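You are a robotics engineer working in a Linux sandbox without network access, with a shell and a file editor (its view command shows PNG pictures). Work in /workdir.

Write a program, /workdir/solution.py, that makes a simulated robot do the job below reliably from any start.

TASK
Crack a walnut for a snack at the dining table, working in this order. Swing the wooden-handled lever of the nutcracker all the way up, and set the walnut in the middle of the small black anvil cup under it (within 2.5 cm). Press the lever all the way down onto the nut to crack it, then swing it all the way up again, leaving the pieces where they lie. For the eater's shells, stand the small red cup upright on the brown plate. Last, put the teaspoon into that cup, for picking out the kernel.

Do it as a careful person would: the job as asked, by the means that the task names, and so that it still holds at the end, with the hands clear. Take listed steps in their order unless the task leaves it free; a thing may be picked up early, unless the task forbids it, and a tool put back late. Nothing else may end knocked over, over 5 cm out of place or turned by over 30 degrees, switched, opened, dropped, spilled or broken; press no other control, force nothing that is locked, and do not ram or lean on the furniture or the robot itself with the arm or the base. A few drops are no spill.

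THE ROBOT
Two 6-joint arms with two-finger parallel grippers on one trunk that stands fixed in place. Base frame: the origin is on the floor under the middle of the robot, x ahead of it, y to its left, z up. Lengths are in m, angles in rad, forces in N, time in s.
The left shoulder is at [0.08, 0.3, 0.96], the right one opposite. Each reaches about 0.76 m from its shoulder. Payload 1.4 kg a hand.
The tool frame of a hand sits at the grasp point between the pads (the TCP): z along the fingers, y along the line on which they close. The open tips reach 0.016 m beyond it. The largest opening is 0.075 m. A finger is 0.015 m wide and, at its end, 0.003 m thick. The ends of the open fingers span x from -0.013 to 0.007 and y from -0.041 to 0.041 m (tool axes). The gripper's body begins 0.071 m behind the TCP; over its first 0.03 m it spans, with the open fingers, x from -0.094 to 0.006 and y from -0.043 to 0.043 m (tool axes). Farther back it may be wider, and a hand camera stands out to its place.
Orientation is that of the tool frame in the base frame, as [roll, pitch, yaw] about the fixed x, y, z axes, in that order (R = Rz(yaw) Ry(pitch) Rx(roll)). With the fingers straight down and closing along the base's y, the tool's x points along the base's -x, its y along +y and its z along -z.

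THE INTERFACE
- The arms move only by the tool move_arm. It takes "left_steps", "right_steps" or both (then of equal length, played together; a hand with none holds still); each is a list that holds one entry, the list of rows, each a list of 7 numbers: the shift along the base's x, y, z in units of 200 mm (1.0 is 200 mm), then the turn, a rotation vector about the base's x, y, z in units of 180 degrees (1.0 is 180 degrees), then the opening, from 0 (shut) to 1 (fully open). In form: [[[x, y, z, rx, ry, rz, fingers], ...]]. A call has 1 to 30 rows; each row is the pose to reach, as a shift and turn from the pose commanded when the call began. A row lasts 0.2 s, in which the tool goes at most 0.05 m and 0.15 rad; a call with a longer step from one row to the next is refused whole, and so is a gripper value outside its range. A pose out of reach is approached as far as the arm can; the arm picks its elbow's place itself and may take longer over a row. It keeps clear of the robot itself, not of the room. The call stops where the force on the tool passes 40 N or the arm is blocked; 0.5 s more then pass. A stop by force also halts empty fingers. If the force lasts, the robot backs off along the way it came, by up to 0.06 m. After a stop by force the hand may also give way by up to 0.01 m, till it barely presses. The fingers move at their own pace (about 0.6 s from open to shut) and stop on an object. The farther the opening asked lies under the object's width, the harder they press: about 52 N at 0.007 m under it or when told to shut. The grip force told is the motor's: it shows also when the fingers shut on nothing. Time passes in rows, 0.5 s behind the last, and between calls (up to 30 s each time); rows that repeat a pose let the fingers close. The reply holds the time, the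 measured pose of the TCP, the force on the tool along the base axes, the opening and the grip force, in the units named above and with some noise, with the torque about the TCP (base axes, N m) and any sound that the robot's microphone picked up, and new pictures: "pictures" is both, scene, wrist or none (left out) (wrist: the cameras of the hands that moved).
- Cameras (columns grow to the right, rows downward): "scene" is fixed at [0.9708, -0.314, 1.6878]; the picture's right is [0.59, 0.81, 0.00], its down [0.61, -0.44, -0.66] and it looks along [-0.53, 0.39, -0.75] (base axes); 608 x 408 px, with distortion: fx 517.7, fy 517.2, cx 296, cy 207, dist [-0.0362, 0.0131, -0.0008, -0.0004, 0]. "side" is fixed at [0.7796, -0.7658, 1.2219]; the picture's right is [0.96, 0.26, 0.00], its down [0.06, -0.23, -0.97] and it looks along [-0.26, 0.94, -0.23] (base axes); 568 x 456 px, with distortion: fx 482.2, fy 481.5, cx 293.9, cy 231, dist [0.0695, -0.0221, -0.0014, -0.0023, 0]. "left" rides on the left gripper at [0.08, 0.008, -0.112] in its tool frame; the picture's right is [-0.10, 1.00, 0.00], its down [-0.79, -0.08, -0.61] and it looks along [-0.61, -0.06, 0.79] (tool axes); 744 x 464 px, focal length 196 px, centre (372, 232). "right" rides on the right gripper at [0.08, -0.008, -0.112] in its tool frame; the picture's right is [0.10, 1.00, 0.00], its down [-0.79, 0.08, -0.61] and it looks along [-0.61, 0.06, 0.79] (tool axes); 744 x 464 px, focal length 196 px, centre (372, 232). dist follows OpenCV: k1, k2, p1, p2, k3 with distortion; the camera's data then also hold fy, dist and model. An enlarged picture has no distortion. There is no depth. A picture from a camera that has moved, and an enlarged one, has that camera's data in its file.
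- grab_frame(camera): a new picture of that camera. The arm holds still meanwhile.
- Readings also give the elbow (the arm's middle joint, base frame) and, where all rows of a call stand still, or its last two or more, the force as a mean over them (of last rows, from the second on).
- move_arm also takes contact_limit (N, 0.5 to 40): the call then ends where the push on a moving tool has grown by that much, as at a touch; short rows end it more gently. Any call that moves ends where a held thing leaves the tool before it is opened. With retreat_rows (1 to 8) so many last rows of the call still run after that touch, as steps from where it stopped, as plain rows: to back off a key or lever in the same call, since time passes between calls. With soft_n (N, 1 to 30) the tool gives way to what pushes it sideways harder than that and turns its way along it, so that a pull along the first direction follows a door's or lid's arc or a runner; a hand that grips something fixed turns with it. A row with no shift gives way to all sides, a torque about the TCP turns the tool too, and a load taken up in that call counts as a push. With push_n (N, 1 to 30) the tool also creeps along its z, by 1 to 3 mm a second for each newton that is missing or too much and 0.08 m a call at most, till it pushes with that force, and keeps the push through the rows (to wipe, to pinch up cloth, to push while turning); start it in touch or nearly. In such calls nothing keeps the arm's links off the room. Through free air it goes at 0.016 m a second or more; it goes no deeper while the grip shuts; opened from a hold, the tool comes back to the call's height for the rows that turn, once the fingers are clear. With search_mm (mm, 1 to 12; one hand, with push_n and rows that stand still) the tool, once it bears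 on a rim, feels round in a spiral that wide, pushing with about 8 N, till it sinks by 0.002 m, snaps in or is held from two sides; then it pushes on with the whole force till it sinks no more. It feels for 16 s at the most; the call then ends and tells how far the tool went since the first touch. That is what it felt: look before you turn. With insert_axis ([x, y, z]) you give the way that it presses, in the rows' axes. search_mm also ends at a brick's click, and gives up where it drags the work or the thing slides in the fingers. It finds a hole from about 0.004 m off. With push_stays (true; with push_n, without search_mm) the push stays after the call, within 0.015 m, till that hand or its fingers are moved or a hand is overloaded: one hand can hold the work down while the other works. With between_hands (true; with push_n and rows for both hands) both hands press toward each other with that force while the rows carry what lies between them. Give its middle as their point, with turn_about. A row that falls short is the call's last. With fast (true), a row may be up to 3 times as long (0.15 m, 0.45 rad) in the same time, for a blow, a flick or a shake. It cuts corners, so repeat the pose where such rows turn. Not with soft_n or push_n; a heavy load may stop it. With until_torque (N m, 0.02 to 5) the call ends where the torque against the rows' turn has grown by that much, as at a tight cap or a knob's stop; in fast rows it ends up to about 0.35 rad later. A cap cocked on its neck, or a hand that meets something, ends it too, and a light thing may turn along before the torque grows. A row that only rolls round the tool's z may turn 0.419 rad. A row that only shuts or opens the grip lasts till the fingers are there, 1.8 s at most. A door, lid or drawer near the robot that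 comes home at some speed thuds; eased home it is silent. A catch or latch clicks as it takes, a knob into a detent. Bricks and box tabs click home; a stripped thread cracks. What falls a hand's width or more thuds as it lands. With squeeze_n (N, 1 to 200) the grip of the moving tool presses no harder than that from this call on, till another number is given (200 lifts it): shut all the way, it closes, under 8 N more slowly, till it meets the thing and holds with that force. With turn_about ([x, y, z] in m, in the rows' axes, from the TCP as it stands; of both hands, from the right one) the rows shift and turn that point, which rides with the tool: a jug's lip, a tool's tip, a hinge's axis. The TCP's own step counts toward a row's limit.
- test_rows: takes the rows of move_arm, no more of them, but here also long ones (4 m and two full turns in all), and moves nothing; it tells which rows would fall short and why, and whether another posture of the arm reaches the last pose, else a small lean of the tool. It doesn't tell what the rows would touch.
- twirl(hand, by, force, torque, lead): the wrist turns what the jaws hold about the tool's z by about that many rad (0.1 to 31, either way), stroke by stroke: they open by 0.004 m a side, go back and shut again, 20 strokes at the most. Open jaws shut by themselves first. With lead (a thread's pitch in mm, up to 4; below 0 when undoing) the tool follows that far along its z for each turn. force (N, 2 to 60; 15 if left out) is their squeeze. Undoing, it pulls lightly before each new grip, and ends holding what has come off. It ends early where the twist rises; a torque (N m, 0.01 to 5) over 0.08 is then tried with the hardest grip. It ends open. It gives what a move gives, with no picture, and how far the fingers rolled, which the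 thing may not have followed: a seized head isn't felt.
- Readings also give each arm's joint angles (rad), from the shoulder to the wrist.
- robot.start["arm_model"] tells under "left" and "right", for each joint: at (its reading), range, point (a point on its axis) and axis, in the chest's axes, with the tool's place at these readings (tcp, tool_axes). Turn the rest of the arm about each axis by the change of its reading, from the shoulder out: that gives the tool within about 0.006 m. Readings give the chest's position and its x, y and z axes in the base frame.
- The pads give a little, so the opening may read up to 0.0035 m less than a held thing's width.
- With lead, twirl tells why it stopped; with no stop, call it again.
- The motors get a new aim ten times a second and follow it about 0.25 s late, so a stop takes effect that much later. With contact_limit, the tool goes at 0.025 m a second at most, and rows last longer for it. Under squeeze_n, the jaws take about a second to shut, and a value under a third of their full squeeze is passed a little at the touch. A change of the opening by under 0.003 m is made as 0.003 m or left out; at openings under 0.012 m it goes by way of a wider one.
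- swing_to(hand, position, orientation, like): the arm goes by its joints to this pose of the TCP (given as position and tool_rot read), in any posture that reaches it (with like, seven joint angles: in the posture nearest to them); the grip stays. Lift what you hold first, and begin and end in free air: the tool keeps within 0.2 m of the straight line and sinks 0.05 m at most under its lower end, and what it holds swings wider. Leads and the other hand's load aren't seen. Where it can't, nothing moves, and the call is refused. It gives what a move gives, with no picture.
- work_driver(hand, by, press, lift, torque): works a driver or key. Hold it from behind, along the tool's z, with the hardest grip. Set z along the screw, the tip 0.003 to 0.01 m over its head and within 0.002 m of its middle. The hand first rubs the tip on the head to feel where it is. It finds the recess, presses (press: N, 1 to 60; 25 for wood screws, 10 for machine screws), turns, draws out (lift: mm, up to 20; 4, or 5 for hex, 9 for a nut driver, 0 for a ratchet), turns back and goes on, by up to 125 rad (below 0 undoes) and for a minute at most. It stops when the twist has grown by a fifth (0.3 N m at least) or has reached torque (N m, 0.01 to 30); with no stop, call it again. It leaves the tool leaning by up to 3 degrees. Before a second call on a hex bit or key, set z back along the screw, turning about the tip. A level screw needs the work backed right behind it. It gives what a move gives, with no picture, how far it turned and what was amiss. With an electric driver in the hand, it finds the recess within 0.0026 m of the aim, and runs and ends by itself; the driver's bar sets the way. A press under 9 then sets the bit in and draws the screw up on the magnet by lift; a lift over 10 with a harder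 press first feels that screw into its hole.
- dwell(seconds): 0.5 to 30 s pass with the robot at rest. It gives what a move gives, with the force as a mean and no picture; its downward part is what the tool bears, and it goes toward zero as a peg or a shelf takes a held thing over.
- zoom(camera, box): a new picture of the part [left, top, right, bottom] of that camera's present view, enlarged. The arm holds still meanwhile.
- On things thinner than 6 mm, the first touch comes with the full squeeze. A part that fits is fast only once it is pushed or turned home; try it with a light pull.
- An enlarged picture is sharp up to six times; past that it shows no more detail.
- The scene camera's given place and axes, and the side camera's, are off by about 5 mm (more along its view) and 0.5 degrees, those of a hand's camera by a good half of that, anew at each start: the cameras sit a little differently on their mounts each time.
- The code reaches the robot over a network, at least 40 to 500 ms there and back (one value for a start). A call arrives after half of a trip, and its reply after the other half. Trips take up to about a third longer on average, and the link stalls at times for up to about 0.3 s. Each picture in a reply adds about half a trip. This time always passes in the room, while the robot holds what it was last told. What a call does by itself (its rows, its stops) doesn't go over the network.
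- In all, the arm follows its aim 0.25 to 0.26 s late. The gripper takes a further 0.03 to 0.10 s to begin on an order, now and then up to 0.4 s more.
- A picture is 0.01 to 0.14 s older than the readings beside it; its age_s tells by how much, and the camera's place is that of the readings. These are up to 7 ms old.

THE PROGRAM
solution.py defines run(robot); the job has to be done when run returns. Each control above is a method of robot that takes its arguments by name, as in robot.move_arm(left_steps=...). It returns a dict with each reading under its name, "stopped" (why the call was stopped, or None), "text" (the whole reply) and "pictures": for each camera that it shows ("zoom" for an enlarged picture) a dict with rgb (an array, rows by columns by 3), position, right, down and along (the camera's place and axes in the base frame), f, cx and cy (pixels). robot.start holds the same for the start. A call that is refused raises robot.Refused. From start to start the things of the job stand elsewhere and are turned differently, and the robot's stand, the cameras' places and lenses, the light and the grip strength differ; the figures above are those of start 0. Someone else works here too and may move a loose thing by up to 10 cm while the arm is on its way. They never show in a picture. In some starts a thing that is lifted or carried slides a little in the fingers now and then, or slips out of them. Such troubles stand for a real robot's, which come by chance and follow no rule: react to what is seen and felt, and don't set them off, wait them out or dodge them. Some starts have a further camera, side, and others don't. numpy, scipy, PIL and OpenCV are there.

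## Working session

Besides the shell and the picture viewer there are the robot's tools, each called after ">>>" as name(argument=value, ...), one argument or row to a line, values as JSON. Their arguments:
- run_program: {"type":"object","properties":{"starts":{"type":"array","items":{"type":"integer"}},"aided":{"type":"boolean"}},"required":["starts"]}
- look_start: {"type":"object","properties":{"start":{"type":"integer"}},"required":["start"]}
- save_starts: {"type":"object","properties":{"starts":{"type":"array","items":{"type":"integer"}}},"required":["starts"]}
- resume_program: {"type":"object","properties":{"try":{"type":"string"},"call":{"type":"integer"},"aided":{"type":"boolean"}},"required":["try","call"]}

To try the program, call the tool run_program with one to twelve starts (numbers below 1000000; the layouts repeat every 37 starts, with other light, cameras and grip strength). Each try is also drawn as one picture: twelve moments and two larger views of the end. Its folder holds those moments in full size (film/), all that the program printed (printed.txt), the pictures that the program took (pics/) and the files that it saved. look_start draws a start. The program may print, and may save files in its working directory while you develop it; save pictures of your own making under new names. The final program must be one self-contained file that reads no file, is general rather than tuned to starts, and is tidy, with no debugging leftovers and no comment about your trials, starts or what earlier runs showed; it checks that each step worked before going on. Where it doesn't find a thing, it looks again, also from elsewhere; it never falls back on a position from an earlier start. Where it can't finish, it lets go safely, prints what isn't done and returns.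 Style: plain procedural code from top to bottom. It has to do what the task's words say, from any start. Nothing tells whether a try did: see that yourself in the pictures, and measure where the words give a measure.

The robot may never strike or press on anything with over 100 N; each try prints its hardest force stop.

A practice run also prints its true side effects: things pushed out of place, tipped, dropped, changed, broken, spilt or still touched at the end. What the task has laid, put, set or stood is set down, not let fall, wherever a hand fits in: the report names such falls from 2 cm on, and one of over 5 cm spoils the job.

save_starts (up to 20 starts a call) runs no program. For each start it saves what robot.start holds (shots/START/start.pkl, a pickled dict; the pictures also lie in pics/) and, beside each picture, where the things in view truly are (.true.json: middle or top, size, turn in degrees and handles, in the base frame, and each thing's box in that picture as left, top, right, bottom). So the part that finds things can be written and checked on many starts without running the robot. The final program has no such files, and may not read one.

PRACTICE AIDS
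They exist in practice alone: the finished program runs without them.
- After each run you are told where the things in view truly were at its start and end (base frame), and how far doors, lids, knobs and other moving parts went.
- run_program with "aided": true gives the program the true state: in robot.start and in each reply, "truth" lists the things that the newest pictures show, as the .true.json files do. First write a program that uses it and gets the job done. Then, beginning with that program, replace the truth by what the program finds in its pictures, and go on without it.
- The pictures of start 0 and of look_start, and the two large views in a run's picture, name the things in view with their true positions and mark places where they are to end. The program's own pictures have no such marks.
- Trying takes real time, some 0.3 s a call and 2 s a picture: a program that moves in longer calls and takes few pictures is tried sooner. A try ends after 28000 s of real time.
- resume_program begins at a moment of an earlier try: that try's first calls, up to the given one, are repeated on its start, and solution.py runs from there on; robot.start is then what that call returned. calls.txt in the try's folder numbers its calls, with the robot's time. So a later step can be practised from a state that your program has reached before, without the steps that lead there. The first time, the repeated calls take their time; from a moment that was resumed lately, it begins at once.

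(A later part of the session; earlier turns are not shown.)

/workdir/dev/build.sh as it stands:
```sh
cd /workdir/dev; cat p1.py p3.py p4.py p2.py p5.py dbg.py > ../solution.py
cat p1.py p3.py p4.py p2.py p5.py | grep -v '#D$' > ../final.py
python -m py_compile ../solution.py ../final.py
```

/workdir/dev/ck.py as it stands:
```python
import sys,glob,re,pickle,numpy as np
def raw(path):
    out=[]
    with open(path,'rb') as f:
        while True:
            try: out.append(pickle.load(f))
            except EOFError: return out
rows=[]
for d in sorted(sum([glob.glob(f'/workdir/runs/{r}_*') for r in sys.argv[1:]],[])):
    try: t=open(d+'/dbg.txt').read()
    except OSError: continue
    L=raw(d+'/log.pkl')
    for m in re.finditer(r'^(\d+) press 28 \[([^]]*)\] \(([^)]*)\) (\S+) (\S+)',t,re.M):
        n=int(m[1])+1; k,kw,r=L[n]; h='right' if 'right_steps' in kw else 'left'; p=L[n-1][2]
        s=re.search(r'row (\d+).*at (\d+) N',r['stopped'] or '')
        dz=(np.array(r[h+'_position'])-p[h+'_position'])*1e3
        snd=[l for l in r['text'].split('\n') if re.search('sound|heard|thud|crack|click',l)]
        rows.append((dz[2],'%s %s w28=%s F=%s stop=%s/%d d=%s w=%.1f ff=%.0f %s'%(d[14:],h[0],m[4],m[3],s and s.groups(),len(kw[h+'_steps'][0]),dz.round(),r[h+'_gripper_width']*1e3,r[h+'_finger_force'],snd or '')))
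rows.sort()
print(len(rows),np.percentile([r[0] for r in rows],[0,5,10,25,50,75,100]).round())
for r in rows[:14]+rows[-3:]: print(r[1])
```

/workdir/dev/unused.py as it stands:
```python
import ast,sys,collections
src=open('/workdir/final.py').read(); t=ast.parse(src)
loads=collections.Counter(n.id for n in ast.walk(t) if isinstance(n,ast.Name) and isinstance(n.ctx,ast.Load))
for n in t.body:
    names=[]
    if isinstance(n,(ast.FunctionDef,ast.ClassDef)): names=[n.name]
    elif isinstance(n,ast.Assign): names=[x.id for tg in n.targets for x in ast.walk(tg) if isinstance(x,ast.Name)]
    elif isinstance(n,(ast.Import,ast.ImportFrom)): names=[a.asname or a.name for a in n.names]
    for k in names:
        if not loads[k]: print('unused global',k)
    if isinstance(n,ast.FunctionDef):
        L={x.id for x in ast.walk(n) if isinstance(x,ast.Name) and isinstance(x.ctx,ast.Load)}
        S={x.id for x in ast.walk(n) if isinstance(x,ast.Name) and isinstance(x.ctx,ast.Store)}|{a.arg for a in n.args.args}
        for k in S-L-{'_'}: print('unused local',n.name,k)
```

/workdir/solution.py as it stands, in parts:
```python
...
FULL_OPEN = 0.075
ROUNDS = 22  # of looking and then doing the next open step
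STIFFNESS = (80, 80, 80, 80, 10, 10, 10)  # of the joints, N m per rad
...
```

>>> run_program(
  starts=[168,169,170,171,172,173,174,175,176,177,178,179],
  aided=true,
)

```text
start 168: the program ran to its end; ended at 437 s after 223 calls; force stops 1, the hardest at 42 N; side effects: none; picture: runs/036_start168/film.png
truly, at the start (base frame, m): nutcracker lever middle [0.6, -0.14, 0.803], turned to 10.0 degrees (shut -75.0, open 10.0); walnut middle [0.439, -0.105, 0.775], turned 148.0 degrees; nutcracker anvil top [0.6, -0.018, 0.79], turned 90.0 degrees; custard cup middle [0.454, 0.298, 0.783], turned -40.0 degrees; nut dish middle [0.708, 0.189, 0.772], turned 5.0 degrees; teaspoon middle [0.451, 0.022, 0.762], turned -91.0 degrees; beeswax candle middle [0.7, 0.37, 0.797], turned 90.0 degrees; lever nutcracker middle [0.6, -0.065, 0.799], turned 0.0 degrees; beeswax candle middle [0.77, 0.43, 0.797], turned 90.0 degrees
truly, at the end (base frame, m): nutcracker lever middle [0.607, -0.019, 1.001], turned to -75.0 degrees (shut -75.0, open 10.0); walnut middle [-20.254, 42.147, -99.985], turned -132.0 degrees; nutcracker anvil top [0.607, -0.021, 0.79], turned 95.0 degrees; custard cup middle [0.693, 0.192, 0.788], turned -10.0 degrees; nut dish middle [0.708, 0.189, 0.772], turned 5.0 degrees; teaspoon middle [0.681, 0.22, 0.805], turned -63.0 degrees
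truly, parts that move: nutcracker lever turns from -75 (shut) to 10 (open) degrees: 10 at the start, -75 to 10 on the way, -75 at the end
The job is done.

start 169: the program ran to its end; ended at 368 s after 201 calls; force stops 1, the hardest at 44 N; side effects: none; picture: runs/036_start169/film.png
truly, at the start (base frame, m): nutcracker lever middle [0.6, -0.14, 0.803], turned to 10.0 degrees (shut -75.0, open 10.0); walnut middle [0.421, -0.119, 0.775], turned -69.0 degrees; nutcracker anvil top [0.6, -0.018, 0.79], turned 90.0 degrees; custard cup middle [0.454, 0.214, 0.783], turned -38.0 degrees; nut dish middle [0.645, 0.219, 0.772], turned -4.0 degrees; teaspoon middle [0.473, 0.062, 0.762], turned 122.0 degrees; beeswax candle middle [0.7, 0.37, 0.797], turned 90.0 degrees; lever nutcracker middle [0.6, -0.065, 0.799], turned 0.0 degrees; beeswax candle middle [0.77, 0.43, 0.797], turned 90.0 degrees
truly, at the end (base frame, m): nutcracker lever middle [0.605, -0.017, 1.001], turned to -75.0 degrees (shut -75.0, open 10.0); walnut middle [-20.252, 42.145, -99.985], turned -91.0 degrees; nutcracker anvil top [0.605, -0.02, 0.79], turned 94.0 degrees; custard cup middle [0.648, 0.22, 0.788], turned -17.0 degrees; nut dish middle [0.645, 0.219, 0.772], turned -4.0 degrees; teaspoon middle [0.676, 0.222, 0.804], turned 179.0 degrees
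truly, parts that move: nutcracker lever turns from -75 (shut) to 10 (open) degrees: 10 at the start, -75 to 10 on the way, -75 at the end
The job is done.

start 170: the program ran to its end; ended at 401 s after 226 calls; force stops 1, the hardest at 44 N; side effects: none; picture: runs/036_start170/film.png
truly, at the start (base frame, m): nutcracker lever middle [0.55, -0.14, 0.803], turned to 10.0 degrees (shut -75.0, open 10.0); walnut middle [0.418, -0.206, 0.775], turned -1.0 degrees; nutcracker anvil top [0.55, -0.018, 0.79], turned 90.0 degrees; custard cup middle [0.4, 0.244, 0.783], turned -56.0 degrees; nut dish middle [0.6, 0.19, 0.772], turned 90.0 degrees; teaspoon middle [0.405, 0.08, 0.762], turned 153.0 degrees; beeswax candle middle [0.65, 0.37, 0.797], turned 90.0 degrees; lever nutcracker middle [0.55, -0.065, 0.799], turned 0.0 degrees; beeswax candle middle [0.72, 0.43, 0.797], turned 90.0 degrees
truly, at the end (base frame, m): nutcracker lever middle [0.555, -0.017, 1.001], turned to -75.0 degrees (shut -75.0, open 10.0); walnut middle [-20.298, 42.145, -99.985], turned 97.0 degrees; nutcracker anvil top [0.555, -0.02, 0.79], turned 94.0 degrees; custard cup middle [0.603, 0.189, 0.788], turned -39.0 degrees; nut dish middle [0.6, 0.19, 0.772], turned 90.0 degrees; teaspoon middle [0.633, 0.181, 0.806], turned 165.0 degrees
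truly, parts that move: nutcracker lever turns from -75 (shut) to 10 (open) degrees: 10 at the start, -75 to 10 on the way, -75 at the end
The job is done.

start 171: the program ran to its end; ended at 386 s after 213 calls; force stops 1, the hardest at 43 N; side effects: none; picture: runs/036_start171/film.png
truly, at the start (base frame, m): nutcracker lever middle [0.6, -0.14, 0.803], turned to 10.0 degrees (shut -75.0, open 10.0); walnut middle [0.495, -0.206, 0.775], turned -131.0 degrees; nutcracker anvil top [0.6, -0.018, 0.79], turned 90.0 degrees; custard cup middle [0.45, 0.253, 0.783], turned 112.0 degrees; nut dish middle [0.658, 0.214, 0.772], turned 99.0 degrees; teaspoon middle [0.437, 0.063, 0.762], turned -119.0 degrees; beeswax candle middle [0.7, 0.37, 0.797], turned 90.0 degrees; lever nutcracker middle [0.6, -0.065, 0.799], turned 0.0 degrees; beeswax candle middle [0.77, 0.43, 0.797], turned 90.0 degrees
truly, at the end (base frame, m): nutcracker lever middle [0.603, -0.016, 1.001], turned to -75.0 degrees (shut -75.0, open 10.0); walnut middle [-20.252, 42.145, -99.985], turned -92.0 degrees; nutcracker anvil top [0.603, -0.019, 0.79], turned 92.0 degrees; custard cup middle [0.662, 0.213, 0.788], turned 116.0 degrees; nut dish middle [0.658, 0.214, 0.772], turned 99.0 degrees; teaspoon middle [0.69, 0.214, 0.804], turned 174.0 degrees
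truly, parts that move: nutcracker lever turns from -75 (shut) to 10 (open) degrees: 10 at the start, -75 to 10 on the way, -75 at the end
The job is done.

start 172: the program ran to its end; ended at 411 s after 209 calls; force stops 1, the hardest at 41 N; side effects: none; picture: runs/036_start172/film.png
truly, at the start (base frame, m): nutcracker lever middle [0.6, -0.14, 0.803], turned to 10.0 degrees (shut -75.0, open 10.0); walnut middle [0.464, -0.186, 0.775], turned 55.0 degrees; nutcracker anvil top [0.6, -0.018, 0.79], turned 90.0 degrees; custard cup middle [0.465, 0.262, 0.783], turned 38.0 degrees; nut dish middle [0.641, 0.195, 0.772], turned 179.0 degrees; teaspoon middle [0.47, 0.081, 0.762], turned 112.0 degrees; beeswax candle middle [0.7, 0.37, 0.797], turned 90.0 degrees; lever nutcracker middle [0.6, -0.065, 0.799], turned 0.0 degrees; beeswax candle middle [0.77, 0.43, 0.797], turned 90.0 degrees
truly, at the end (base frame, m): nutcracker lever middle [0.612, -0.021, 1.001], turned to -75.0 degrees (shut -75.0, open 10.0); walnut middle [-20.248, 42.146, -99.985], turned 84.0 degrees; nutcracker anvil top [0.612, -0.024, 0.79], turned 98.0 degrees; custard cup middle [0.64, 0.195, 0.788], turned 58.0 degrees; nut dish middle [0.641, 0.195, 0.772], turned 179.0 degrees; teaspoon middle [0.667, 0.187, 0.804], turned 166.0 degrees
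truly, parts that move: nutcracker lever turns from -75 (shut) to 10 (open) degrees: 10 at the start, -75 to 10 on the way, -75 at the end
The job is done.

start 173: the program ran to its end; ended at 526 s after 231 calls; force stops 1, the hardest at 42 N; side effects: none; picture: runs/036_start173/film.png
truly, at the start (base frame, m): nutcracker lever middle [0.55, -0.09, 0.803], turned to 10.0 degrees (shut -75.0, open 10.0); walnut middle [0.455, -0.081, 0.775], turned 125.0 degrees; nutcracker anvil top [0.55, 0.032, 0.79], turned 90.0 degrees; custard cup middle [0.399, 0.327, 0.783], turned -121.0 degrees; nut dish middle [0.634, 0.252, 0.772], turned 111.0 degrees; teaspoon middle [0.394, 0.129, 0.762], turned 48.0 degrees; beeswax candle middle [0.65, 0.42, 0.797], turned 90.0 degrees; lever nutcracker middle [0.55, -0.015, 0.799], turned 0.0 degrees; beeswax candle middle [0.72, 0.48, 0.797], turned 90.0 degrees
truly, at the end (base frame, m): nutcracker lever middle [0.556, 0.033, 1.001], turned to -75.0 degrees (shut -75.0, open 10.0); walnut middle [-20.304, 42.197, -99.985], turned -118.0 degrees; nutcracker anvil top [0.556, 0.03, 0.79], turned 94.0 degrees; custard cup middle [0.635, 0.252, 0.788], turned -168.0 degrees; nut dish middle [0.634, 0.252, 0.772], turned 111.0 degrees; teaspoon middle [0.664, 0.254, 0.804], turned -179.0 degrees
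truly, parts that move: nutcracker lever turns from -75 (shut) to 10 (open) degrees: 10 at the start, -75 to 10 on the way, -75 at the end
The job is done.

start 174: the program ran to its end; ended at 418 s after 219 calls; force stops 1, the hardest at 41 N; side effects: none; picture: runs/036_start174/film.png
truly, at the start (base frame, m): nutcracker lever middle [0.6, -0.09, 0.803], turned to 10.0 degrees (shut -75.0, open 10.0); walnut middle [0.478, -0.039, 0.775], turned -107.0 degrees; nutcracker anvil top [0.6, 0.032, 0.79], turned 90.0 degrees; custard cup middle [0.488, 0.374, 0.783], turned 135.0 degrees; nut dish middle [0.69, 0.25, 0.772], turned 3.0 degrees; teaspoon middle [0.483, 0.076, 0.762], turned -74.0 degrees; beeswax candle middle [0.7, 0.42, 0.797], turned 90.0 degrees; lever nutcracker middle [0.6, -0.015, 0.799], turned 0.0 degrees; beeswax candle middle [0.77, 0.48, 0.797], turned 90.0 degrees
truly, at the end (base frame, m): nutcracker lever middle [0.601, 0.034, 1.001], turned to -75.0 degrees (shut -75.0, open 10.0); walnut middle [-20.254, 42.197, -99.985], turned -123.0 degrees; nutcracker anvil top [0.601, 0.032, 0.79], turned 91.0 degrees; custard cup middle [0.682, 0.246, 0.788], turned 153.0 degrees; nut dish middle [0.69, 0.25, 0.772], turned 3.0 degrees; teaspoon middle [0.691, 0.215, 0.805], turned 92.0 degrees
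truly, parts that move: nutcracker lever turns from -75 (shut) to 10 (open) degrees: 10 at the start, -75 to 10 on the way, -75 at the end
The job is done.

start 175: the program ran to its end; ended at 439 s after 214 calls; force stops 1, the hardest at 42 N; side effects: none; picture: runs/036_start175/film.png
truly, at the start (base frame, m): nutcracker lever middle [0.6, -0.14, 0.803], turned to 10.0 degrees (shut -75.0, open 10.0); walnut middle [0.443, -0.132, 0.775], turned 11.0 degrees; nutcracker anvil top [0.6, -0.018, 0.79], turned 90.0 degrees; custard cup middle [0.444, 0.306, 0.783], turned -20.0 degrees; nut dish middle [0.635, 0.192, 0.772], turned -87.0 degrees; teaspoon middle [0.454, -0.044, 0.762], turned 156.0 degrees; beeswax candle middle [0.7, 0.37, 0.797], turned 90.0 degrees; lever nutcracker middle [0.6, -0.065, 0.799], turned 0.0 degrees; beeswax candle middle [0.77, 0.43, 0.797], turned 90.0 degrees
truly, at the end (base frame, m): nutcracker lever middle [0.604, -0.017, 1.001], turned to -75.0 degrees (shut -75.0, open 10.0); walnut middle [-20.248, 42.146, -99.985], turned 84.0 degrees; nutcracker anvil top [0.604, -0.02, 0.79], turned 93.0 degrees; custard cup middle [0.636, 0.188, 0.788], turned -40.0 degrees; nut dish middle [0.635, 0.192, 0.772], turned -87.0 degrees; teaspoon middle [0.664, 0.183, 0.804], turned 164.0 degrees
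truly, parts that move: nutcracker lever turns from -75 (shut) to 10 (open) degrees: 10 at the start, -75 to 10 on the way, -75 at the end
The job is done.

start 176: the program ran to its end; ended at 479 s after 218 calls; force stops 1, the hardest at 41 N; side effects: none; picture: runs/036_start176/film.png
truly, at the start (base frame, m): nutcracker lever middle [0.6, -0.09, 0.803], turned to 10.0 degrees (shut -75.0, open 10.0); walnut middle [0.492, -0.035, 0.775], turned -79.0 degrees; nutcracker anvil top [0.6, 0.032, 0.79], turned 90.0 degrees; custard cup middle [0.51, 0.308, 0.783], turned -125.0 degrees; nut dish middle [0.698, 0.272, 0.772], turned 5.0 degrees; teaspoon middle [0.445, 0.081, 0.762], turned -113.0 degrees; beeswax candle middle [0.7, 0.42, 0.797], turned 90.0 degrees; lever nutcracker middle [0.6, -0.015, 0.799], turned 0.0 degrees; beeswax candle middle [0.77, 0.48, 0.797], turned 90.0 degrees
truly, at the end (base frame, m): nutcracker lever middle [0.606, 0.032, 1.001], turned to -75.0 degrees (shut -75.0, open 10.0); walnut middle [-20.253, 42.196, -99.985], turned -113.0 degrees; nutcracker anvil top [0.606, 0.03, 0.79], turned 94.0 degrees; custard cup middle [0.697, 0.27, 0.788], turned -105.0 degrees; nut dish middle [0.698, 0.272, 0.772], turned 6.0 degrees; teaspoon middle [0.724, 0.272, 0.804], turned 178.0 degrees
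truly, parts that move: nutcracker lever turns from -75 (shut) to 10 (open) degrees: 10 at the start, -75 to 10 on the way, -75 at the end
The job is done.

start 177: the program ran to its end; ended at 409 s after 218 calls; force stops 1, the hardest at 43 N; side effects: none; picture: runs/036_start177/film.png
truly, at the start (base frame, m): nutcracker lever middle [0.6, -0.14, 0.803], turned to 10.0 degrees (shut -75.0, open 10.0); walnut middle [0.463, -0.179, 0.775], turned -30.0 degrees; nutcracker anvil top [0.6, -0.018, 0.79], turned 90.0 degrees; custard cup middle [0.509, 0.277, 0.783], turned 153.0 degrees; nut dish middle [0.698, 0.184, 0.772], turned 0.0 degrees; teaspoon middle [0.473, 0.04, 0.762], turned -94.0 degrees; beeswax candle middle [0.7, 0.37, 0.797], turned 90.0 degrees; lever nutcracker middle [0.6, -0.065, 0.799], turned 0.0 degrees; beeswax candle middle [0.77, 0.43, 0.797], turned 90.0 degrees
truly, at the end (base frame, m): nutcracker lever middle [0.612, -0.02, 1.001], turned to -75.0 degrees (shut -75.0, open 10.0); walnut middle [-20.249, 42.145, -99.985], turned 75.0 degrees; nutcracker anvil top [0.613, -0.023, 0.79], turned 99.0 degrees; custard cup middle [0.684, 0.182, 0.788], turned 152.0 degrees; nut dish middle [0.698, 0.184, 0.772], turned 0.0 degrees; teaspoon middle [0.67, 0.157, 0.803], turned 52.0 degrees
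truly, parts that move: nutcracker lever turns from -75 (shut) to 10 (open) degrees: 10 at the start, -75 to 10 on the way, -75 at the end
Setback: stopped in row 10 (right hand): the held thing left the tool; the commanded pose is now the measured one
The job is done.

start 178: the program ran to its end; ended at 412 s after 210 calls; force stops 1, the hardest at 44 N; side effects: none; picture: runs/036_start178/film.png
truly, at the start (base frame, m): nutcracker lever middle [0.6, -0.14, 0.803], turned to 10.0 degrees (shut -75.0, open 10.0); walnut middle [0.436, -0.121, 0.775], turned 5.0 degrees; nutcracker anvil top [0.6, -0.018, 0.79], turned 90.0 degrees; custard cup middle [0.457, 0.323, 0.783], turned -16.0 degrees; nut dish middle [0.65, 0.19, 0.772], turned 90.0 degrees; teaspoon middle [0.474, 0.151, 0.762], turned 82.0 degrees; beeswax candle middle [0.7, 0.37, 0.797], turned 90.0 degrees; lever nutcracker middle [0.6, -0.065, 0.799], turned 0.0 degrees; beeswax candle middle [0.77, 0.43, 0.797], turned 90.0 degrees
truly, at the end (base frame, m): nutcracker lever middle [0.601, -0.016, 1.0], turned to -74.7 degrees (shut -75.0, open 10.0); walnut middle [-20.25, 42.145, -99.985], turned 65.0 degrees; nutcracker anvil top [0.601, -0.018, 0.79], turned 91.0 degrees; custard cup middle [0.64, 0.19, 0.788], turned -52.0 degrees; nut dish middle [0.65, 0.19, 0.772], turned 90.0 degrees; teaspoon middle [0.671, 0.184, 0.805], turned 167.0 degrees; wooden spoon middle [-0.135, 0.7, 0.918], turned 90.0 degrees
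truly, parts that move: nutcracker lever turns from -75 (shut) to 10 (open) degrees: 10 at the start, -75 to 10 on the way, -74.7 at the end
The job is done.

start 179: the program ran to its end; ended at 421 s after 236 calls; force stops 1, the hardest at 44 N; side effects: none; picture: runs/036_start179/film.png
truly, at the start (base frame, m): nutcracker lever middle [0.6, -0.14, 0.803], turned to 10.0 degrees (shut -75.0, open 10.0); walnut middle [0.486, -0.201, 0.775], turned 77.0 degrees; nutcracker anvil top [0.6, -0.018, 0.79], turned 90.0 degrees; custard cup middle [0.452, 0.306, 0.783], turned 79.0 degrees; nut dish middle [0.639, 0.206, 0.772], turned -88.0 degrees; teaspoon middle [0.493, 0.033, 0.762], turned -87.0 degrees; beeswax candle middle [0.7, 0.37, 0.797], turned 90.0 degrees; lever nutcracker middle [0.6, -0.065, 0.799], turned 0.0 degrees; beeswax candle middle [0.77, 0.43, 0.797], turned 90.0 degrees
truly, at the end (base frame, m): nutcracker lever middle [0.603, -0.017, 1.001], turned to -75.0 degrees (shut -75.0, open 10.0); walnut middle [-20.248, 42.146, -99.985], turned 85.0 degrees; nutcracker anvil top [0.603, -0.02, 0.79], turned 92.0 degrees; custard cup middle [0.638, 0.203, 0.788], turned 74.0 degrees; nut dish middle [0.639, 0.206, 0.772], turned -88.0 degrees; teaspoon middle [0.634, 0.175, 0.804], turned 78.0 degrees; wooden spoon middle [-0.135, 0.7, 0.918], turned 90.0 degrees
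truly, parts that move: nutcracker lever turns from -75 (shut) to 10 (open) degrees: 10 at the start, -75 to 10 on the way, -75 at the end
Setback: the cup is not where it was seen before
The job is done.
```

```bash
cd /workdir/dev && python - <<'EOF'
s=open('p2.py').read().rstrip('\n')+'\n'; open('p2.py','w').write(s)
EOF
sh build.sh; python ck.py 036 | head -4; cd ..; grep "sight \(left\|right\)\|TOUCH" runs/036_*/dbg.txt | cut -c6-140; grep -h "^[0-9]* END" runs/036_*/dbg.txt | awk '{printf "%s/%s ", $3,$5}'; echo; sed -i 's/fast=job.presses > 1/fast=True/; s/^ROUNDS = 22/ROUNDS = 4/' solution.py; grep -n "fast=True\|^ROUNDS" solution.py
```

```text
12 [ 9.  9. 10. 12. 13. 14. 17.]
036_start177 r w28=13 F=2.89,0.05,24.5 stop=('6', '43')/8 d=[2. 3. 9.] w=12.8 ff=3 
036_start168 r w28=12.5 F=-1.16,0,24.7 stop=('4', '42')/7 d=[ 4.  2. 10.] w=12.2 ff=1 
036_start169 r w28=12.7 F=0.61,0,24.5 stop=('5', '44')/8 d=[ 5.  1. 11.] w=12.5 ff=4 
036_start172/dbg.txt:167   TOUCH [2.0 -3.0 -0.6] (-15.7,2.6,-0.3)
431/135 362/130 395/137 381/127 405/132 519/187 413/137 433/133 472/130 404/139 406/129 416/152 
26:ROUNDS = 4  # of looking and then doing the next open step
1216:        press_down(job, hand, CRACKING_FORCE, 0.048, fast=True)
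```

>>> run_program(
  starts=[125,44,60,154,42],
  aided=true,
)

```text
start 125: the program ran to its end; ended at 231 s after 114 calls; force stops 1, the hardest at 50 N; side effects: none; picture: runs/037_start125/film.png
truly, at the start (base frame, m): nutcracker lever middle [0.55, -0.09, 0.803], turned to 10.0 degrees (shut -75.0, open 10.0); walnut middle [0.391, -0.131, 0.775], turned 85.0 degrees; nutcracker anvil top [0.55, 0.032, 0.79], turned 90.0 degrees; custard cup middle [0.402, 0.237, 0.783], turned -170.0 degrees; nut dish middle [0.649, 0.276, 0.772], turned -91.0 degrees; teaspoon middle [0.406, 0.038, 0.762], turned 82.0 degrees; beeswax candle middle [0.65, 0.42, 0.797], turned 90.0 degrees; lever nutcracker middle [0.55, -0.015, 0.799], turned 0.0 degrees; beeswax candle middle [0.72, 0.48, 0.797], turned 90.0 degrees
truly, at the end (base frame, m): nutcracker lever middle [0.554, -0.091, 0.803], turned to 10.0 degrees (shut -75.0, open 10.0); walnut middle [-20.299, 42.196, -99.985], turned 82.0 degrees; nutcracker anvil top [0.552, 0.031, 0.79], turned 91.0 degrees; custard cup middle [0.402, 0.237, 0.783], turned -170.0 degrees; nut dish middle [0.649, 0.276, 0.772], turned -91.0 degrees; teaspoon middle [0.406, 0.038, 0.762], turned 82.0 degrees
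truly, parts that move: nutcracker lever turns from -75 (shut) to 10 (open) degrees: 10 at the start, -75 to 10 on the way, 10 at the end
Not done: raise the lever, place the cup, place the spoon

start 44: the program ran to its end; ended at 207 s after 114 calls; force stops 1, the hardest at 51 N; side effects: none; picture: runs/037_start44/film.png
truly, at the start (base frame, m): nutcracker lever middle [0.5, 0.16, 0.803], turned to 10.0 degrees (shut -75.0, open 10.0); walnut middle [0.322, 0.191, 0.775], turned -19.0 degrees; nutcracker anvil top [0.5, 0.282, 0.79], turned 90.0 degrees; custard cup middle [0.369, 0.49, 0.783], turned 139.0 degrees; nut dish middle [0.604, 0.507, 0.772], turned -93.0 degrees; teaspoon middle [0.358, 0.344, 0.762], turned 52.0 degrees; lever nutcracker middle [0.5, 0.235, 0.799], turned 0.0 degrees; beeswax candle middle [0.6, 0.67, 0.797], turned 90.0 degrees
truly, at the end (base frame, m): nutcracker lever middle [0.502, 0.16, 0.803], turned to 10.0 degrees (shut -75.0, open 10.0); walnut middle [-20.348, 42.446, -99.985], turned 87.0 degrees; nutcracker anvil top [0.501, 0.282, 0.79], turned 91.0 degrees; custard cup middle [0.369, 0.49, 0.783], turned 139.0 degrees; nut dish middle [0.604, 0.507, 0.772], turned -93.0 degrees; teaspoon middle [0.358, 0.344, 0.762], turned 52.0 degrees; lever nutcracker middle [0.501, 0.235, 0.799], turned 1.0 degrees
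truly, parts that move: nutcracker lever turns from -75 (shut) to 10 (open) degrees: 10 at the start, -75 to 10 on the way, 10 at the end
Not done: raise the lever, place the cup, place the spoon

start 60: the program ran to its end; ended at 270 s after 120 calls; force stops 1, the hardest at 47 N; side effects: none; picture: runs/037_start60/film.png
truly, at the start (base frame, m): nutcracker lever middle [0.6, -0.14, 0.803], turned to 10.0 degrees (shut -75.0, open 10.0); walnut middle [0.495, -0.206, 0.775], turned -131.0 degrees; nutcracker anvil top [0.6, -0.018, 0.79], turned 90.0 degrees; custard cup middle [0.45, 0.253, 0.783], turned 112.0 degrees; nut dish middle [0.658, 0.214, 0.772], turned 99.0 degrees; teaspoon middle [0.437, 0.063, 0.762], turned -119.0 degrees; beeswax candle middle [0.7, 0.37, 0.797], turned 90.0 degrees; lever nutcracker middle [0.6, -0.065, 0.799], turned 0.0 degrees; beeswax candle middle [0.77, 0.43, 0.797], turned 90.0 degrees
truly, at the end (base frame, m): nutcracker lever middle [0.604, -0.141, 0.803], turned to 10.0 degrees (shut -75.0, open 10.0); walnut middle [-20.252, 42.145, -99.985], turned -94.0 degrees; nutcracker anvil top [0.602, -0.019, 0.79], turned 91.0 degrees; custard cup middle [0.45, 0.253, 0.783], turned 112.0 degrees; nut dish middle [0.658, 0.214, 0.772], turned 99.0 degrees; teaspoon middle [0.437, 0.063, 0.762], turned -119.0 degrees
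truly, parts that move: nutcracker lever turns from -75 (shut) to 10 (open) degrees: 10 at the start, -75 to 10 on the way, 10 at the end
Not done: raise the lever, place the cup, place the spoon

start 154: the program ran to its end; ended at 245 s after 118 calls; force stops 1, the hardest at 46 N; side effects: none; picture: runs/037_start154/film.png
truly, at the start (base frame, m): nutcracker lever middle [0.55, 0.01, 0.803], turned to 10.0 degrees (shut -75.0, open 10.0); walnut middle [0.367, 0.212, 0.775], turned -93.0 degrees; nutcracker anvil top [0.55, 0.132, 0.79], turned 90.0 degrees; custard cup middle [0.414, 0.38, 0.783], turned 156.0 degrees; nut dish middle [0.6, 0.34, 0.772], turned 90.0 degrees; teaspoon middle [0.448, 0.212, 0.762], turned -89.0 degrees; lever nutcracker middle [0.55, 0.085, 0.799], turned 0.0 degrees; beeswax candle middle [0.65, 0.52, 0.797], turned 90.0 degrees; beeswax candle middle [0.72, 0.58, 0.797], turned 90.0 degrees
truly, at the end (base frame, m): nutcracker lever middle [0.55, 0.01, 0.803], turned to 10.0 degrees (shut -75.0, open 10.0); walnut middle [-20.303, 42.296, -99.985], turned -104.0 degrees; nutcracker anvil top [0.55, 0.132, 0.79], turned 90.0 degrees; custard cup middle [0.414, 0.38, 0.783], turned 156.0 degrees; nut dish middle [0.6, 0.34, 0.772], turned 90.0 degrees; teaspoon middle [0.448, 0.212, 0.762], turned -89.0 degrees
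truly, parts that move: nutcracker lever turns from -75 (shut) to 10 (open) degrees: 10 at the start, -73.3 to 10 on the way, 10 at the end
Not done: raise the lever, place the cup, place the spoon

start 42: the program ran to its end; ended at 226 s after 110 calls; force stops 1, the hardest at 50 N; side effects: none; picture: runs/037_start42/film.png
truly, at the start (base frame, m): nutcracker lever middle [0.6, -0.14, 0.803], turned to 10.0 degrees (shut -75.0, open 10.0); walnut middle [0.454, -0.019, 0.775], turned -105.0 degrees; nutcracker anvil top [0.6, -0.018, 0.79], turned 90.0 degrees; custard cup middle [0.46, 0.334, 0.783], turned 131.0 degrees; nut dish middle [0.676, 0.211, 0.772], turned -105.0 degrees; teaspoon middle [0.509, -0.041, 0.762], turned 91.0 degrees; beeswax candle middle [0.7, 0.37, 0.797], turned 90.0 degrees; lever nutcracker middle [0.6, -0.065, 0.799], turned 0.0 degrees; beeswax candle middle [0.77, 0.43, 0.797], turned 90.0 degrees
truly, at the end (base frame, m): nutcracker lever middle [0.605, -0.141, 0.803], turned to 10.0 degrees (shut -75.0, open 10.0); walnut middle [-20.254, 42.148, -99.985], turned -135.0 degrees; nutcracker anvil top [0.602, -0.019, 0.79], turned 91.0 degrees; custard cup middle [0.46, 0.334, 0.783], turned 131.0 degrees; nut dish middle [0.676, 0.211, 0.772], turned -105.0 degrees; teaspoon middle [0.509, -0.041, 0.762], turned 91.0 degrees
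truly, parts that move: nutcracker lever turns from -75 (shut) to 10 (open) degrees: 10 at the start, -75 to 10 on the way, 10 at the end
Not done: raise the lever, place the cup, place the spoon
```

```bash
cd /workdir && cat dev/build.sh && sh dev/build.sh && python dev/unused.py && wc final.py solution.py && grep -n "ROUNDS\|fast" final.py && ls runs | tail -20
```

```text
cd /workdir/dev; cat p1.py p3.py p4.py p2.py p5.py dbg.py > ../solution.py
cat p1.py p3.py p4.py p2.py p5.py | grep -v '#D$' > ../final.py
python -m py_compile ../solution.py ../final.py
  1271   7397  58992 final.py
  1374   8000  65727 solution.py
  2645  15397 124719 total
26:ROUNDS = 22  # of looking and then doing the next open step
222:    """How much faster the colour changes along the normals than across them."""
501:def press_down(job, hand, force, step=0.008, fast=False):
512:        send(job, hand, (aims[2::3] if fast else aims) + aims[-1:] * 2, fast=fast)
1185:        press_down(job, hand, CRACKING_FORCE, 0.048, fast=job.presses > 1)
1255:    for _ in range(ROUNDS):
035_start81
035_start86
035_start87
036_start168
036_start169
036_start170
036_start171
036_start172
036_start173
036_start174
036_start175
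036_start176
036_start177
036_start178
036_start179
037_start125
037_start154
037_start42
037_start44
037_start60
```

```bash
cd /workdir && cat dev/p5.py
```

```text
# ------------------------------------------------------------------ the steps

def take(job, name):
    """Picks a thing up and gives the hand that holds it."""
    handling = HANDLING[name]
    hand, tool, _ = choose_grip(job, name, job.hands)
    hand.opening = FULL_OPEN
    travel(job, hand, raised(job.things[name] @ tool, 0.075))
    look(job, hand, name)
    hand, tool, hand.spot = choose_grip(job, name, [hand])
    hand.opening = handling.opening
    before = job.things[name]
    travel(job, hand, raised(before @ tool, handling.approach))
    look(job, hand, name)
    if name == "walnut":  # too round for its heading to be worth turning the hand again
        job.things[name] = shift(*job.things[name][:3, 3]) @ turn(z=heading(before))
    goal = job.things[name] @ tool
    settle(job, hand, raised(goal, handling.approach - 0.008), 0.003)
    dbg_truth(name); dbg('   EST', name, job.things[name][:3, 3] * 1e3, heading(job.things[name]) / DEG)  #D
    try:
        settle(job, hand, raised(goal, 0.001))
        if handling.bear_down:
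            press_down(job, hand, handling.bear_down)
        dbg_pic(job, hand)  #D
        set_fingers(job, hand, 0, handling.squeeze)
        if not handling.thinnest < width(job, hand) < handling.thickest:
            raise Setback("the fingers missed the %s" % name)
    except Setback:
        job.missed = name
        set_fingers(job, hand, handling.opening)
        move(job, hand, [raised(goal, 0.06)])
        raise
    dbg('  took', difference(goal, true_pose(job, hand)) / UNITS); dbg_pic(job, hand); dbg_truth(name)  #D
    hand.held, hand.grip = name, inv(tool)
    lay = job.things.pop(name)
    move(job, hand, [raised(goal, 0.03)])
    look(job, hand)
    if norm((tool @ hand.grip)[:3, 3]) > 0.014:
        set_down(job, hand, lay @ inv(hand.grip))
        raise Setback("the %s slid in the fingers" % name)
    return hand


def put(job, hand):
    """Carries a hand's load over its place, looks until both stay as seen, and sets it down."""
    name, place = hand.held, None
    handling = HANDLING[name]
    drawn_back = shift(x=-0.02 if name == "spoon" else 0)
    for stand_off in (handling.stand_off, 0, 0, 0, 0):
        if place is None or place_risk(job, hand, name, hand.grip, place) == np.inf:
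            _, place = choose_place(job, hand, name, hand.grip)
            dbg('  place', _)  #D
        if place is None:
            break
        aimed = job.things[handling.base] @ place
        travel(job, hand, backed_off(raised(aimed @ drawn_back @ inv(hand.grip), handling.hover), stand_off))
        aimed = aimed @ inv(hand.grip)
        look(job, hand, handling.base)
        goal = job.things[handling.base] @ place @ inv(hand.grip)
        dbg_rel(job, hand, name, handling.base)  #D
        dbg('  risk', place_risk(job, hand, name, hand.grip, place), Rotation.from_matrix(place[:3, :3]).as_euler('xyz') / DEG, posture(hand, goal)[0] / DEG, difference(aimed, goal) / UNITS)  #D
        steady = not stand_off and norm(difference(aimed, goal) / UNITS) < 14
        if steady and place_risk(job, hand, name, hand.grip, place) < np.inf:
            set_down(job, hand, goal)
            return
    put_back(job, hand)
    raise Setback("the %s cannot be brought to its place in this grip" % name)


def put_back(job, hand):
    goal = hand.spot @ inv(hand.grip)
    travel(job, hand, raised(goal, 0.028))
    look(job, hand)
    set_down(job, hand, hand.spot @ inv(hand.grip))


def set_down(job, hand, goal):
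    """Lowers a hand to a pose, lets go of its load and draws back."""
    name, pose = hand.held, goal @ hand.grip
    handling = HANDLING[name]
    settle(job, hand, raised(goal, 0.012), 0.003)
    settle(job, hand, goal)
    dbg_pic(job, hand); dbg_rel(job, hand, name, handling.base)  #D
    hand.held, job.things[name] = None, pose
    if name != "spoon" or not in_place(job, name):
        job.things[name] = shift(*pose[:3, 3]) @ turn(z=heading(pose))
    set_fingers(job, hand, width(job, hand) + handling.release)
    dbg_pic(job, hand); dbg_truth(name)  #D
    move(job, hand, [raised(goal, 0.01), raised(backed_off(goal, 0.04), 0.025)])


def face_handle(job, hand, hold, opening):
    """Brings the fingertips up to the lever's handle and gives the hand's pose round it."""
    for distance, hand.opening in ((0.076, FULL_OPEN), (0.042, opening)):
        travel(job, hand, backed_off(on_handle(job, hold, lever_angle(job.things)), distance))
        look(job, hand, "lever")
    goal = on_handle(job, hold, lever_angle(job.things))
    dbg('   EST lever', lever_angle(job.things) / DEG); dbg_truth('lever')  #D
    settle(job, hand, backed_off(goal, 0.034), 0.0025)
    return goal


def check_handle(job, hand):
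    if not 0.018 < width(job, hand) < 0.028:
        raise Setback("the lever's handle is not in the fingers")


def leave_handle(job, hand, distance):
    set_fingers(job, hand, ROUND_HANDLE)
    move(job, hand, [backed_off(true_pose(job, hand), distance)])


def swing_lever(job, end, beyond):
    """Leads the lever, in a light grip, a little beyond an angle and lets it go there."""
    hand, hold = choose_lever_hold(job, 38, LEVER_UP)
    goal = face_handle(job, hand, hold, ROUND_HANDLE)
    try:
        settle(job, hand, raised(goal, 0.003), 0.003)
        set_fingers(job, hand, 0, 7)
        check_handle(job, hand)
        angles = [*np.linspace(lever_angle(job.things), end + beyond, 27), end + beyond, end]
        move(job, hand, [on_handle(job, hold, angle) for angle in angles], 0.02)
        dbg('swung', job.reading[hand.name + '_wrist_force'], width(job, hand) * 1e3); dbg_truth('lever', 'nutcracker')  #D
        check_handle(job, hand)
    finally:
        _, ahead, up = carry(inv(job.things["nutcracker"]), true_pose(job, hand)[:3, 3]) - PIVOT
        job.things["lever"] = lever_pose(job.things["nutcracker"], np.arctan2(-up, -ahead))
        leave_handle(job, hand, 0.07)


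def press_lever(job):
    """Bears on the handle with the fingertips astride it, and sees whether the lever then sinks home."""
    hand, hold = choose_lever_hold(job, 10, LEVER_LEVEL)
    goal = face_handle(job, hand, hold, ASTRIDE_HANDLE)
    if lever_is_home(job) and not job.presses:
        del job.things["walnut"]
        raise Setback("the walnut is no longer under the lever")
    astride = backed_off(goal, 0.026)
    try:
        move(job, hand, [backed_off(astride, -0.015)])
        for force in (8, 16, 28):
            press_down(job, hand, force)
            dbg('press', force, difference(astride, true_pose(job, hand))[:3] * 1e3, job.reading.get(hand.name + '_mean force'), width(job, hand) * 1e3, _J[0] and _J[0].truth.get('nutcracker lever', {}).get('now'))  #D
            strayed = norm(difference(astride, true_pose(job, hand))[:3])
            if strayed > 0.018 + 0.0012 * force or width(job, hand) > ASTRIDE_HANDLE + 0.004:
                raise Setback("the lever does not bear the hand")
        job.presses += 1
        press_down(job, hand, CRACKING_FORCE, 0.048, fast=job.presses > 1)
    finally:
        with suppress(Setback):  # the robot stops when the handle leaves the fingertips
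            move(job, hand, [astride])
        leave_handle(job, hand, 0.04)
    job.reading = job.robot.dwell(seconds=2)
    job.things["lever"] = lever_pose(job.things["nutcracker"], (lever_angle(job.things) + LEVER_DOWN) / 2)
    look(job, hand, "lever")
    job.cracked = lever_is_home(job)
    dbg('cracked', job.cracked, lever_angle(job.things) / DEG); dbg_truth('lever')  #D
    if job.cracked:
        del job.things["walnut"]


def open_steps(job):
    """What is still to do, in order, going by what was last seen and felt."""
    nut_in = job.cracked or in_place(job, "walnut")
    return [step for step, done in (
        ("raise the lever", nut_in or lever_is_up(job)),
        ("place the walnut", nut_in),
        ("crack the walnut", job.cracked),
        ("raise the lever", job.cracked and lever_is_up(job)),
        ("place the cup", in_place(job, "cup")),
        ("place the spoon", in_place(job, "spoon"))) if not done]


def do_step(job, step):
    action, _, name = step.split()
    for hand in job.hands:
        if hand.held not in (None, name):
            put_back(job, hand)
    dbg('=====', step)  #D
    if action == "raise":
        swing_lever(job, LEVER_UP, -3 * DEG)
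        job.raises += 1
    elif action == "crack" and lever_angle(job.things) < -12 * DEG:
        job.raises = 0
        swing_lever(job, 3 * DEG, 2 * DEG)
    elif action == "crack":
        press_lever(job)
    else:
        holders = [hand for hand in job.hands if hand.held == name]
        put(job, holders[0] if holders else take(job, name))


def new_job(robot):
    job = SimpleNamespace(robot=robot, reading=robot.start, things={}, first_seen={}, missed=None,
                          scene=make_view(robot.start["pictures"]["scene"]),
                          hands=[], raises=0, presses=0, cracked=False)
    for name, side in zip(HANDS, (1, -1)):
        hand = SimpleNamespace(name=name, side=side, error=np.zeros(6), mount_error=np.eye(4),
                               mount_known=False, opening=FULL_OPEN, held=None, grip=None, spot=None)
        hand.aim = read_pose(job, hand)
        job.hands.append(hand)
    return job


def let_go(job):
    """Puts back what the hands hold, or else down where they are, and takes them clear."""
    for hand in job.hands:
        if hand.held:
            with suppress(Setback):
                put_back(job, hand)
        if hand.held:
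            below = lying_at(job.things, hand.held, (true_pose(job, hand) @ hand.grip)[None, :2, 3])[0]
            set_down(job, hand, shift(*below - hand.spot[:3, 3]) @ hand.spot @ inv(hand.grip))
    park(job)


def run(robot):
    robot = Logged(robot); _J[0] = robot  #D
    job = new_job(robot)
    setbacks = []
    for _ in range(ROUNDS):
        try:
            survey(job)
            if not open_steps(job):
                print("The job is done.")
                dbg_end(job)  #D
                return
            do_step(job, open_steps(job)[0])
        except (Setback, robot.Refused) as trouble:
            print("Setback:", trouble)
            dbg('SETBACK', trouble)  #D
            setbacks.append(str(trouble))
            if setbacks.count(str(trouble)) > 5:
                break
    try:
        let_go(job)
    except (Setback, robot.Refused) as trouble:
        print("The hands may not be clear:", trouble)
    print("Not done:", ", ".join(open_steps(job)) or "the last check")
```

```bash
cd /workdir && sed -n 1,40p runs/037_start154/dbg.txt | cut -c1-220; grep -n "def lever_is_up" -A12 final.py
```

```text
0 travel left [396.8 299.8 885.5] way ([200.0 400.0 970.0]) 50
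1 travel right [397.7 -297.1 884.2] way ([200.0 -400.0 970.0]) 50
4 sight scene (nutcracker,0.591,942,942) [552.8 84.6 760.0] 0.274 
5 sight scene (lever,0.91,284,383) [554.7 179.6 834.0] 11.4 
6 sight scene (nutcracker,0.521,905,942) [554.8 84.7 760.0] -180 
7 sight scene (lever,0.197,280,383) [559.6 -10.3 834.0] -6.32 NO
8 sight scene (nutcracker,0.589,942,942) [552.8 84.7 760.0] 0.268 
9 sight scene (lever,0.921,284,383) [554.7 179.7 834.0] 11.4 
11 sight scene (plate,0.989,314,314) [598.1 338.5 749.3] -9.86e-13 
12 sight scene (plate,0.987,314,314) [598.3 338.6 749.6] -3.92e-12 
12 gauge 10.7
14 sight scene (cup,0.901,180,180,18.8,34.6,34.5) [420.1 379.8 760.0] -1.27e-11 
15 sight scene (cup,0.931,180,180,19.2,34.6,34.3) [420.2 379.9 760.0] -6.91e-12 
16 sight scene (cup,0.925,180,180,19,34.9,34.4) [420.2 379.8 760.0] -6.94e-12 
18 sight scene (spoon,0.965,157,162) [453.6 211.7 760.0] -88.6 
19 sight scene (spoon,0.374,157,162) [364.9 257.1 760.0] -89.9 NO
20 sight scene (spoon,0.423,157,162) [359.3 158.1 760.0] 87.2 NO
22 sight scene (walnut,0.764,69,70,58.8,66.2,33.1) [372.5 212.2 774.5] -110 
23 sight scene (walnut,0.278,64,69,36,50.7,20.1) [525.4 -15.4 794.5] 111 NO
24 sight scene (walnut,0.355,68,68,48.8,68.4,25) [299.1 171.0 774.5] -102 NO
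24    TRUE lever 10
24    TRUE nutcracker [550.0 85.0 799.0] 0 0
24    TRUE plate [600.0 340.0 772.0] 90 0
24    TRUE cup [414.0 380.0 783.0] 156 0
24    TRUE walnut [367.0 212.0 775.0] -93 14
24    TRUE spoon [448.0 212.0 762.0] -89 2
24 ===== raise the lever
24 lever hold left ((15,0,0,0),0.188,0.0166)
24 travel left [202.1 401.1 970.3] way ([509.5 -58.0 843.4]) -3.47e-15
26 mount left [-3.8 -0.0 -4.8] han:(0.765,152)
27 look left [4.4 9.3 5.8] [-0.1 1.3 0.3] nut:(0.789,316) lev:(0.799,197)
27 travel left [514.2 -44.3 852.1] way ([529.7 -61.9 824.8]) -3.47e-15
29 look left [2.3 7.6 5.3] [-0.3 1.7 -0.1] nut:(0.904,265) lev:(0.819,175)
29    EST lever 9.36
29    TRUE lever 10
~30   settle [3.1 -0.4 -2.3] [0.0 -0.1 0.0] (-5.9,5.8,1.7)
~31   settle [-0.6 0.5 -2.5] [0.2 0.2 -0.0] (-4.6,5.2,0.4)
~32   settle [-0.1 0.9 0.9] [0.2 -0.0 0.1] (-4.6,5.5,0.7)
32   settled [-0.1 0.9 0.9] (-4.6,5.5,0.7)
~33   settle [0.0 1.5 -6.7] [0.2 0.6 -0.3] (-8,7.7,0.8)
1027:def lever_is_up(job):
1028-    """Whether the lever shows at its upper stop; the more often it was led there, the more leeway."""
1029-    return "lever" in job.things and lever_angle(job.things) < LEVER_UP + (1 + 2.5 * min(job.raises, 3)) * DEG
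1030-
1031-
1032-def lever_is_home(job):
1033-    """Whether the lever is lower than a whole nut would let it be."""
1034-    return lever_angle(job.things) > LEVER_DOWN - 2.2 * DEG
1035-
1036-
1037-def in_place(job, name):
1038-    """Whether a thing was last seen where it belongs."""
1039-    base = HANDLING[name].base
```

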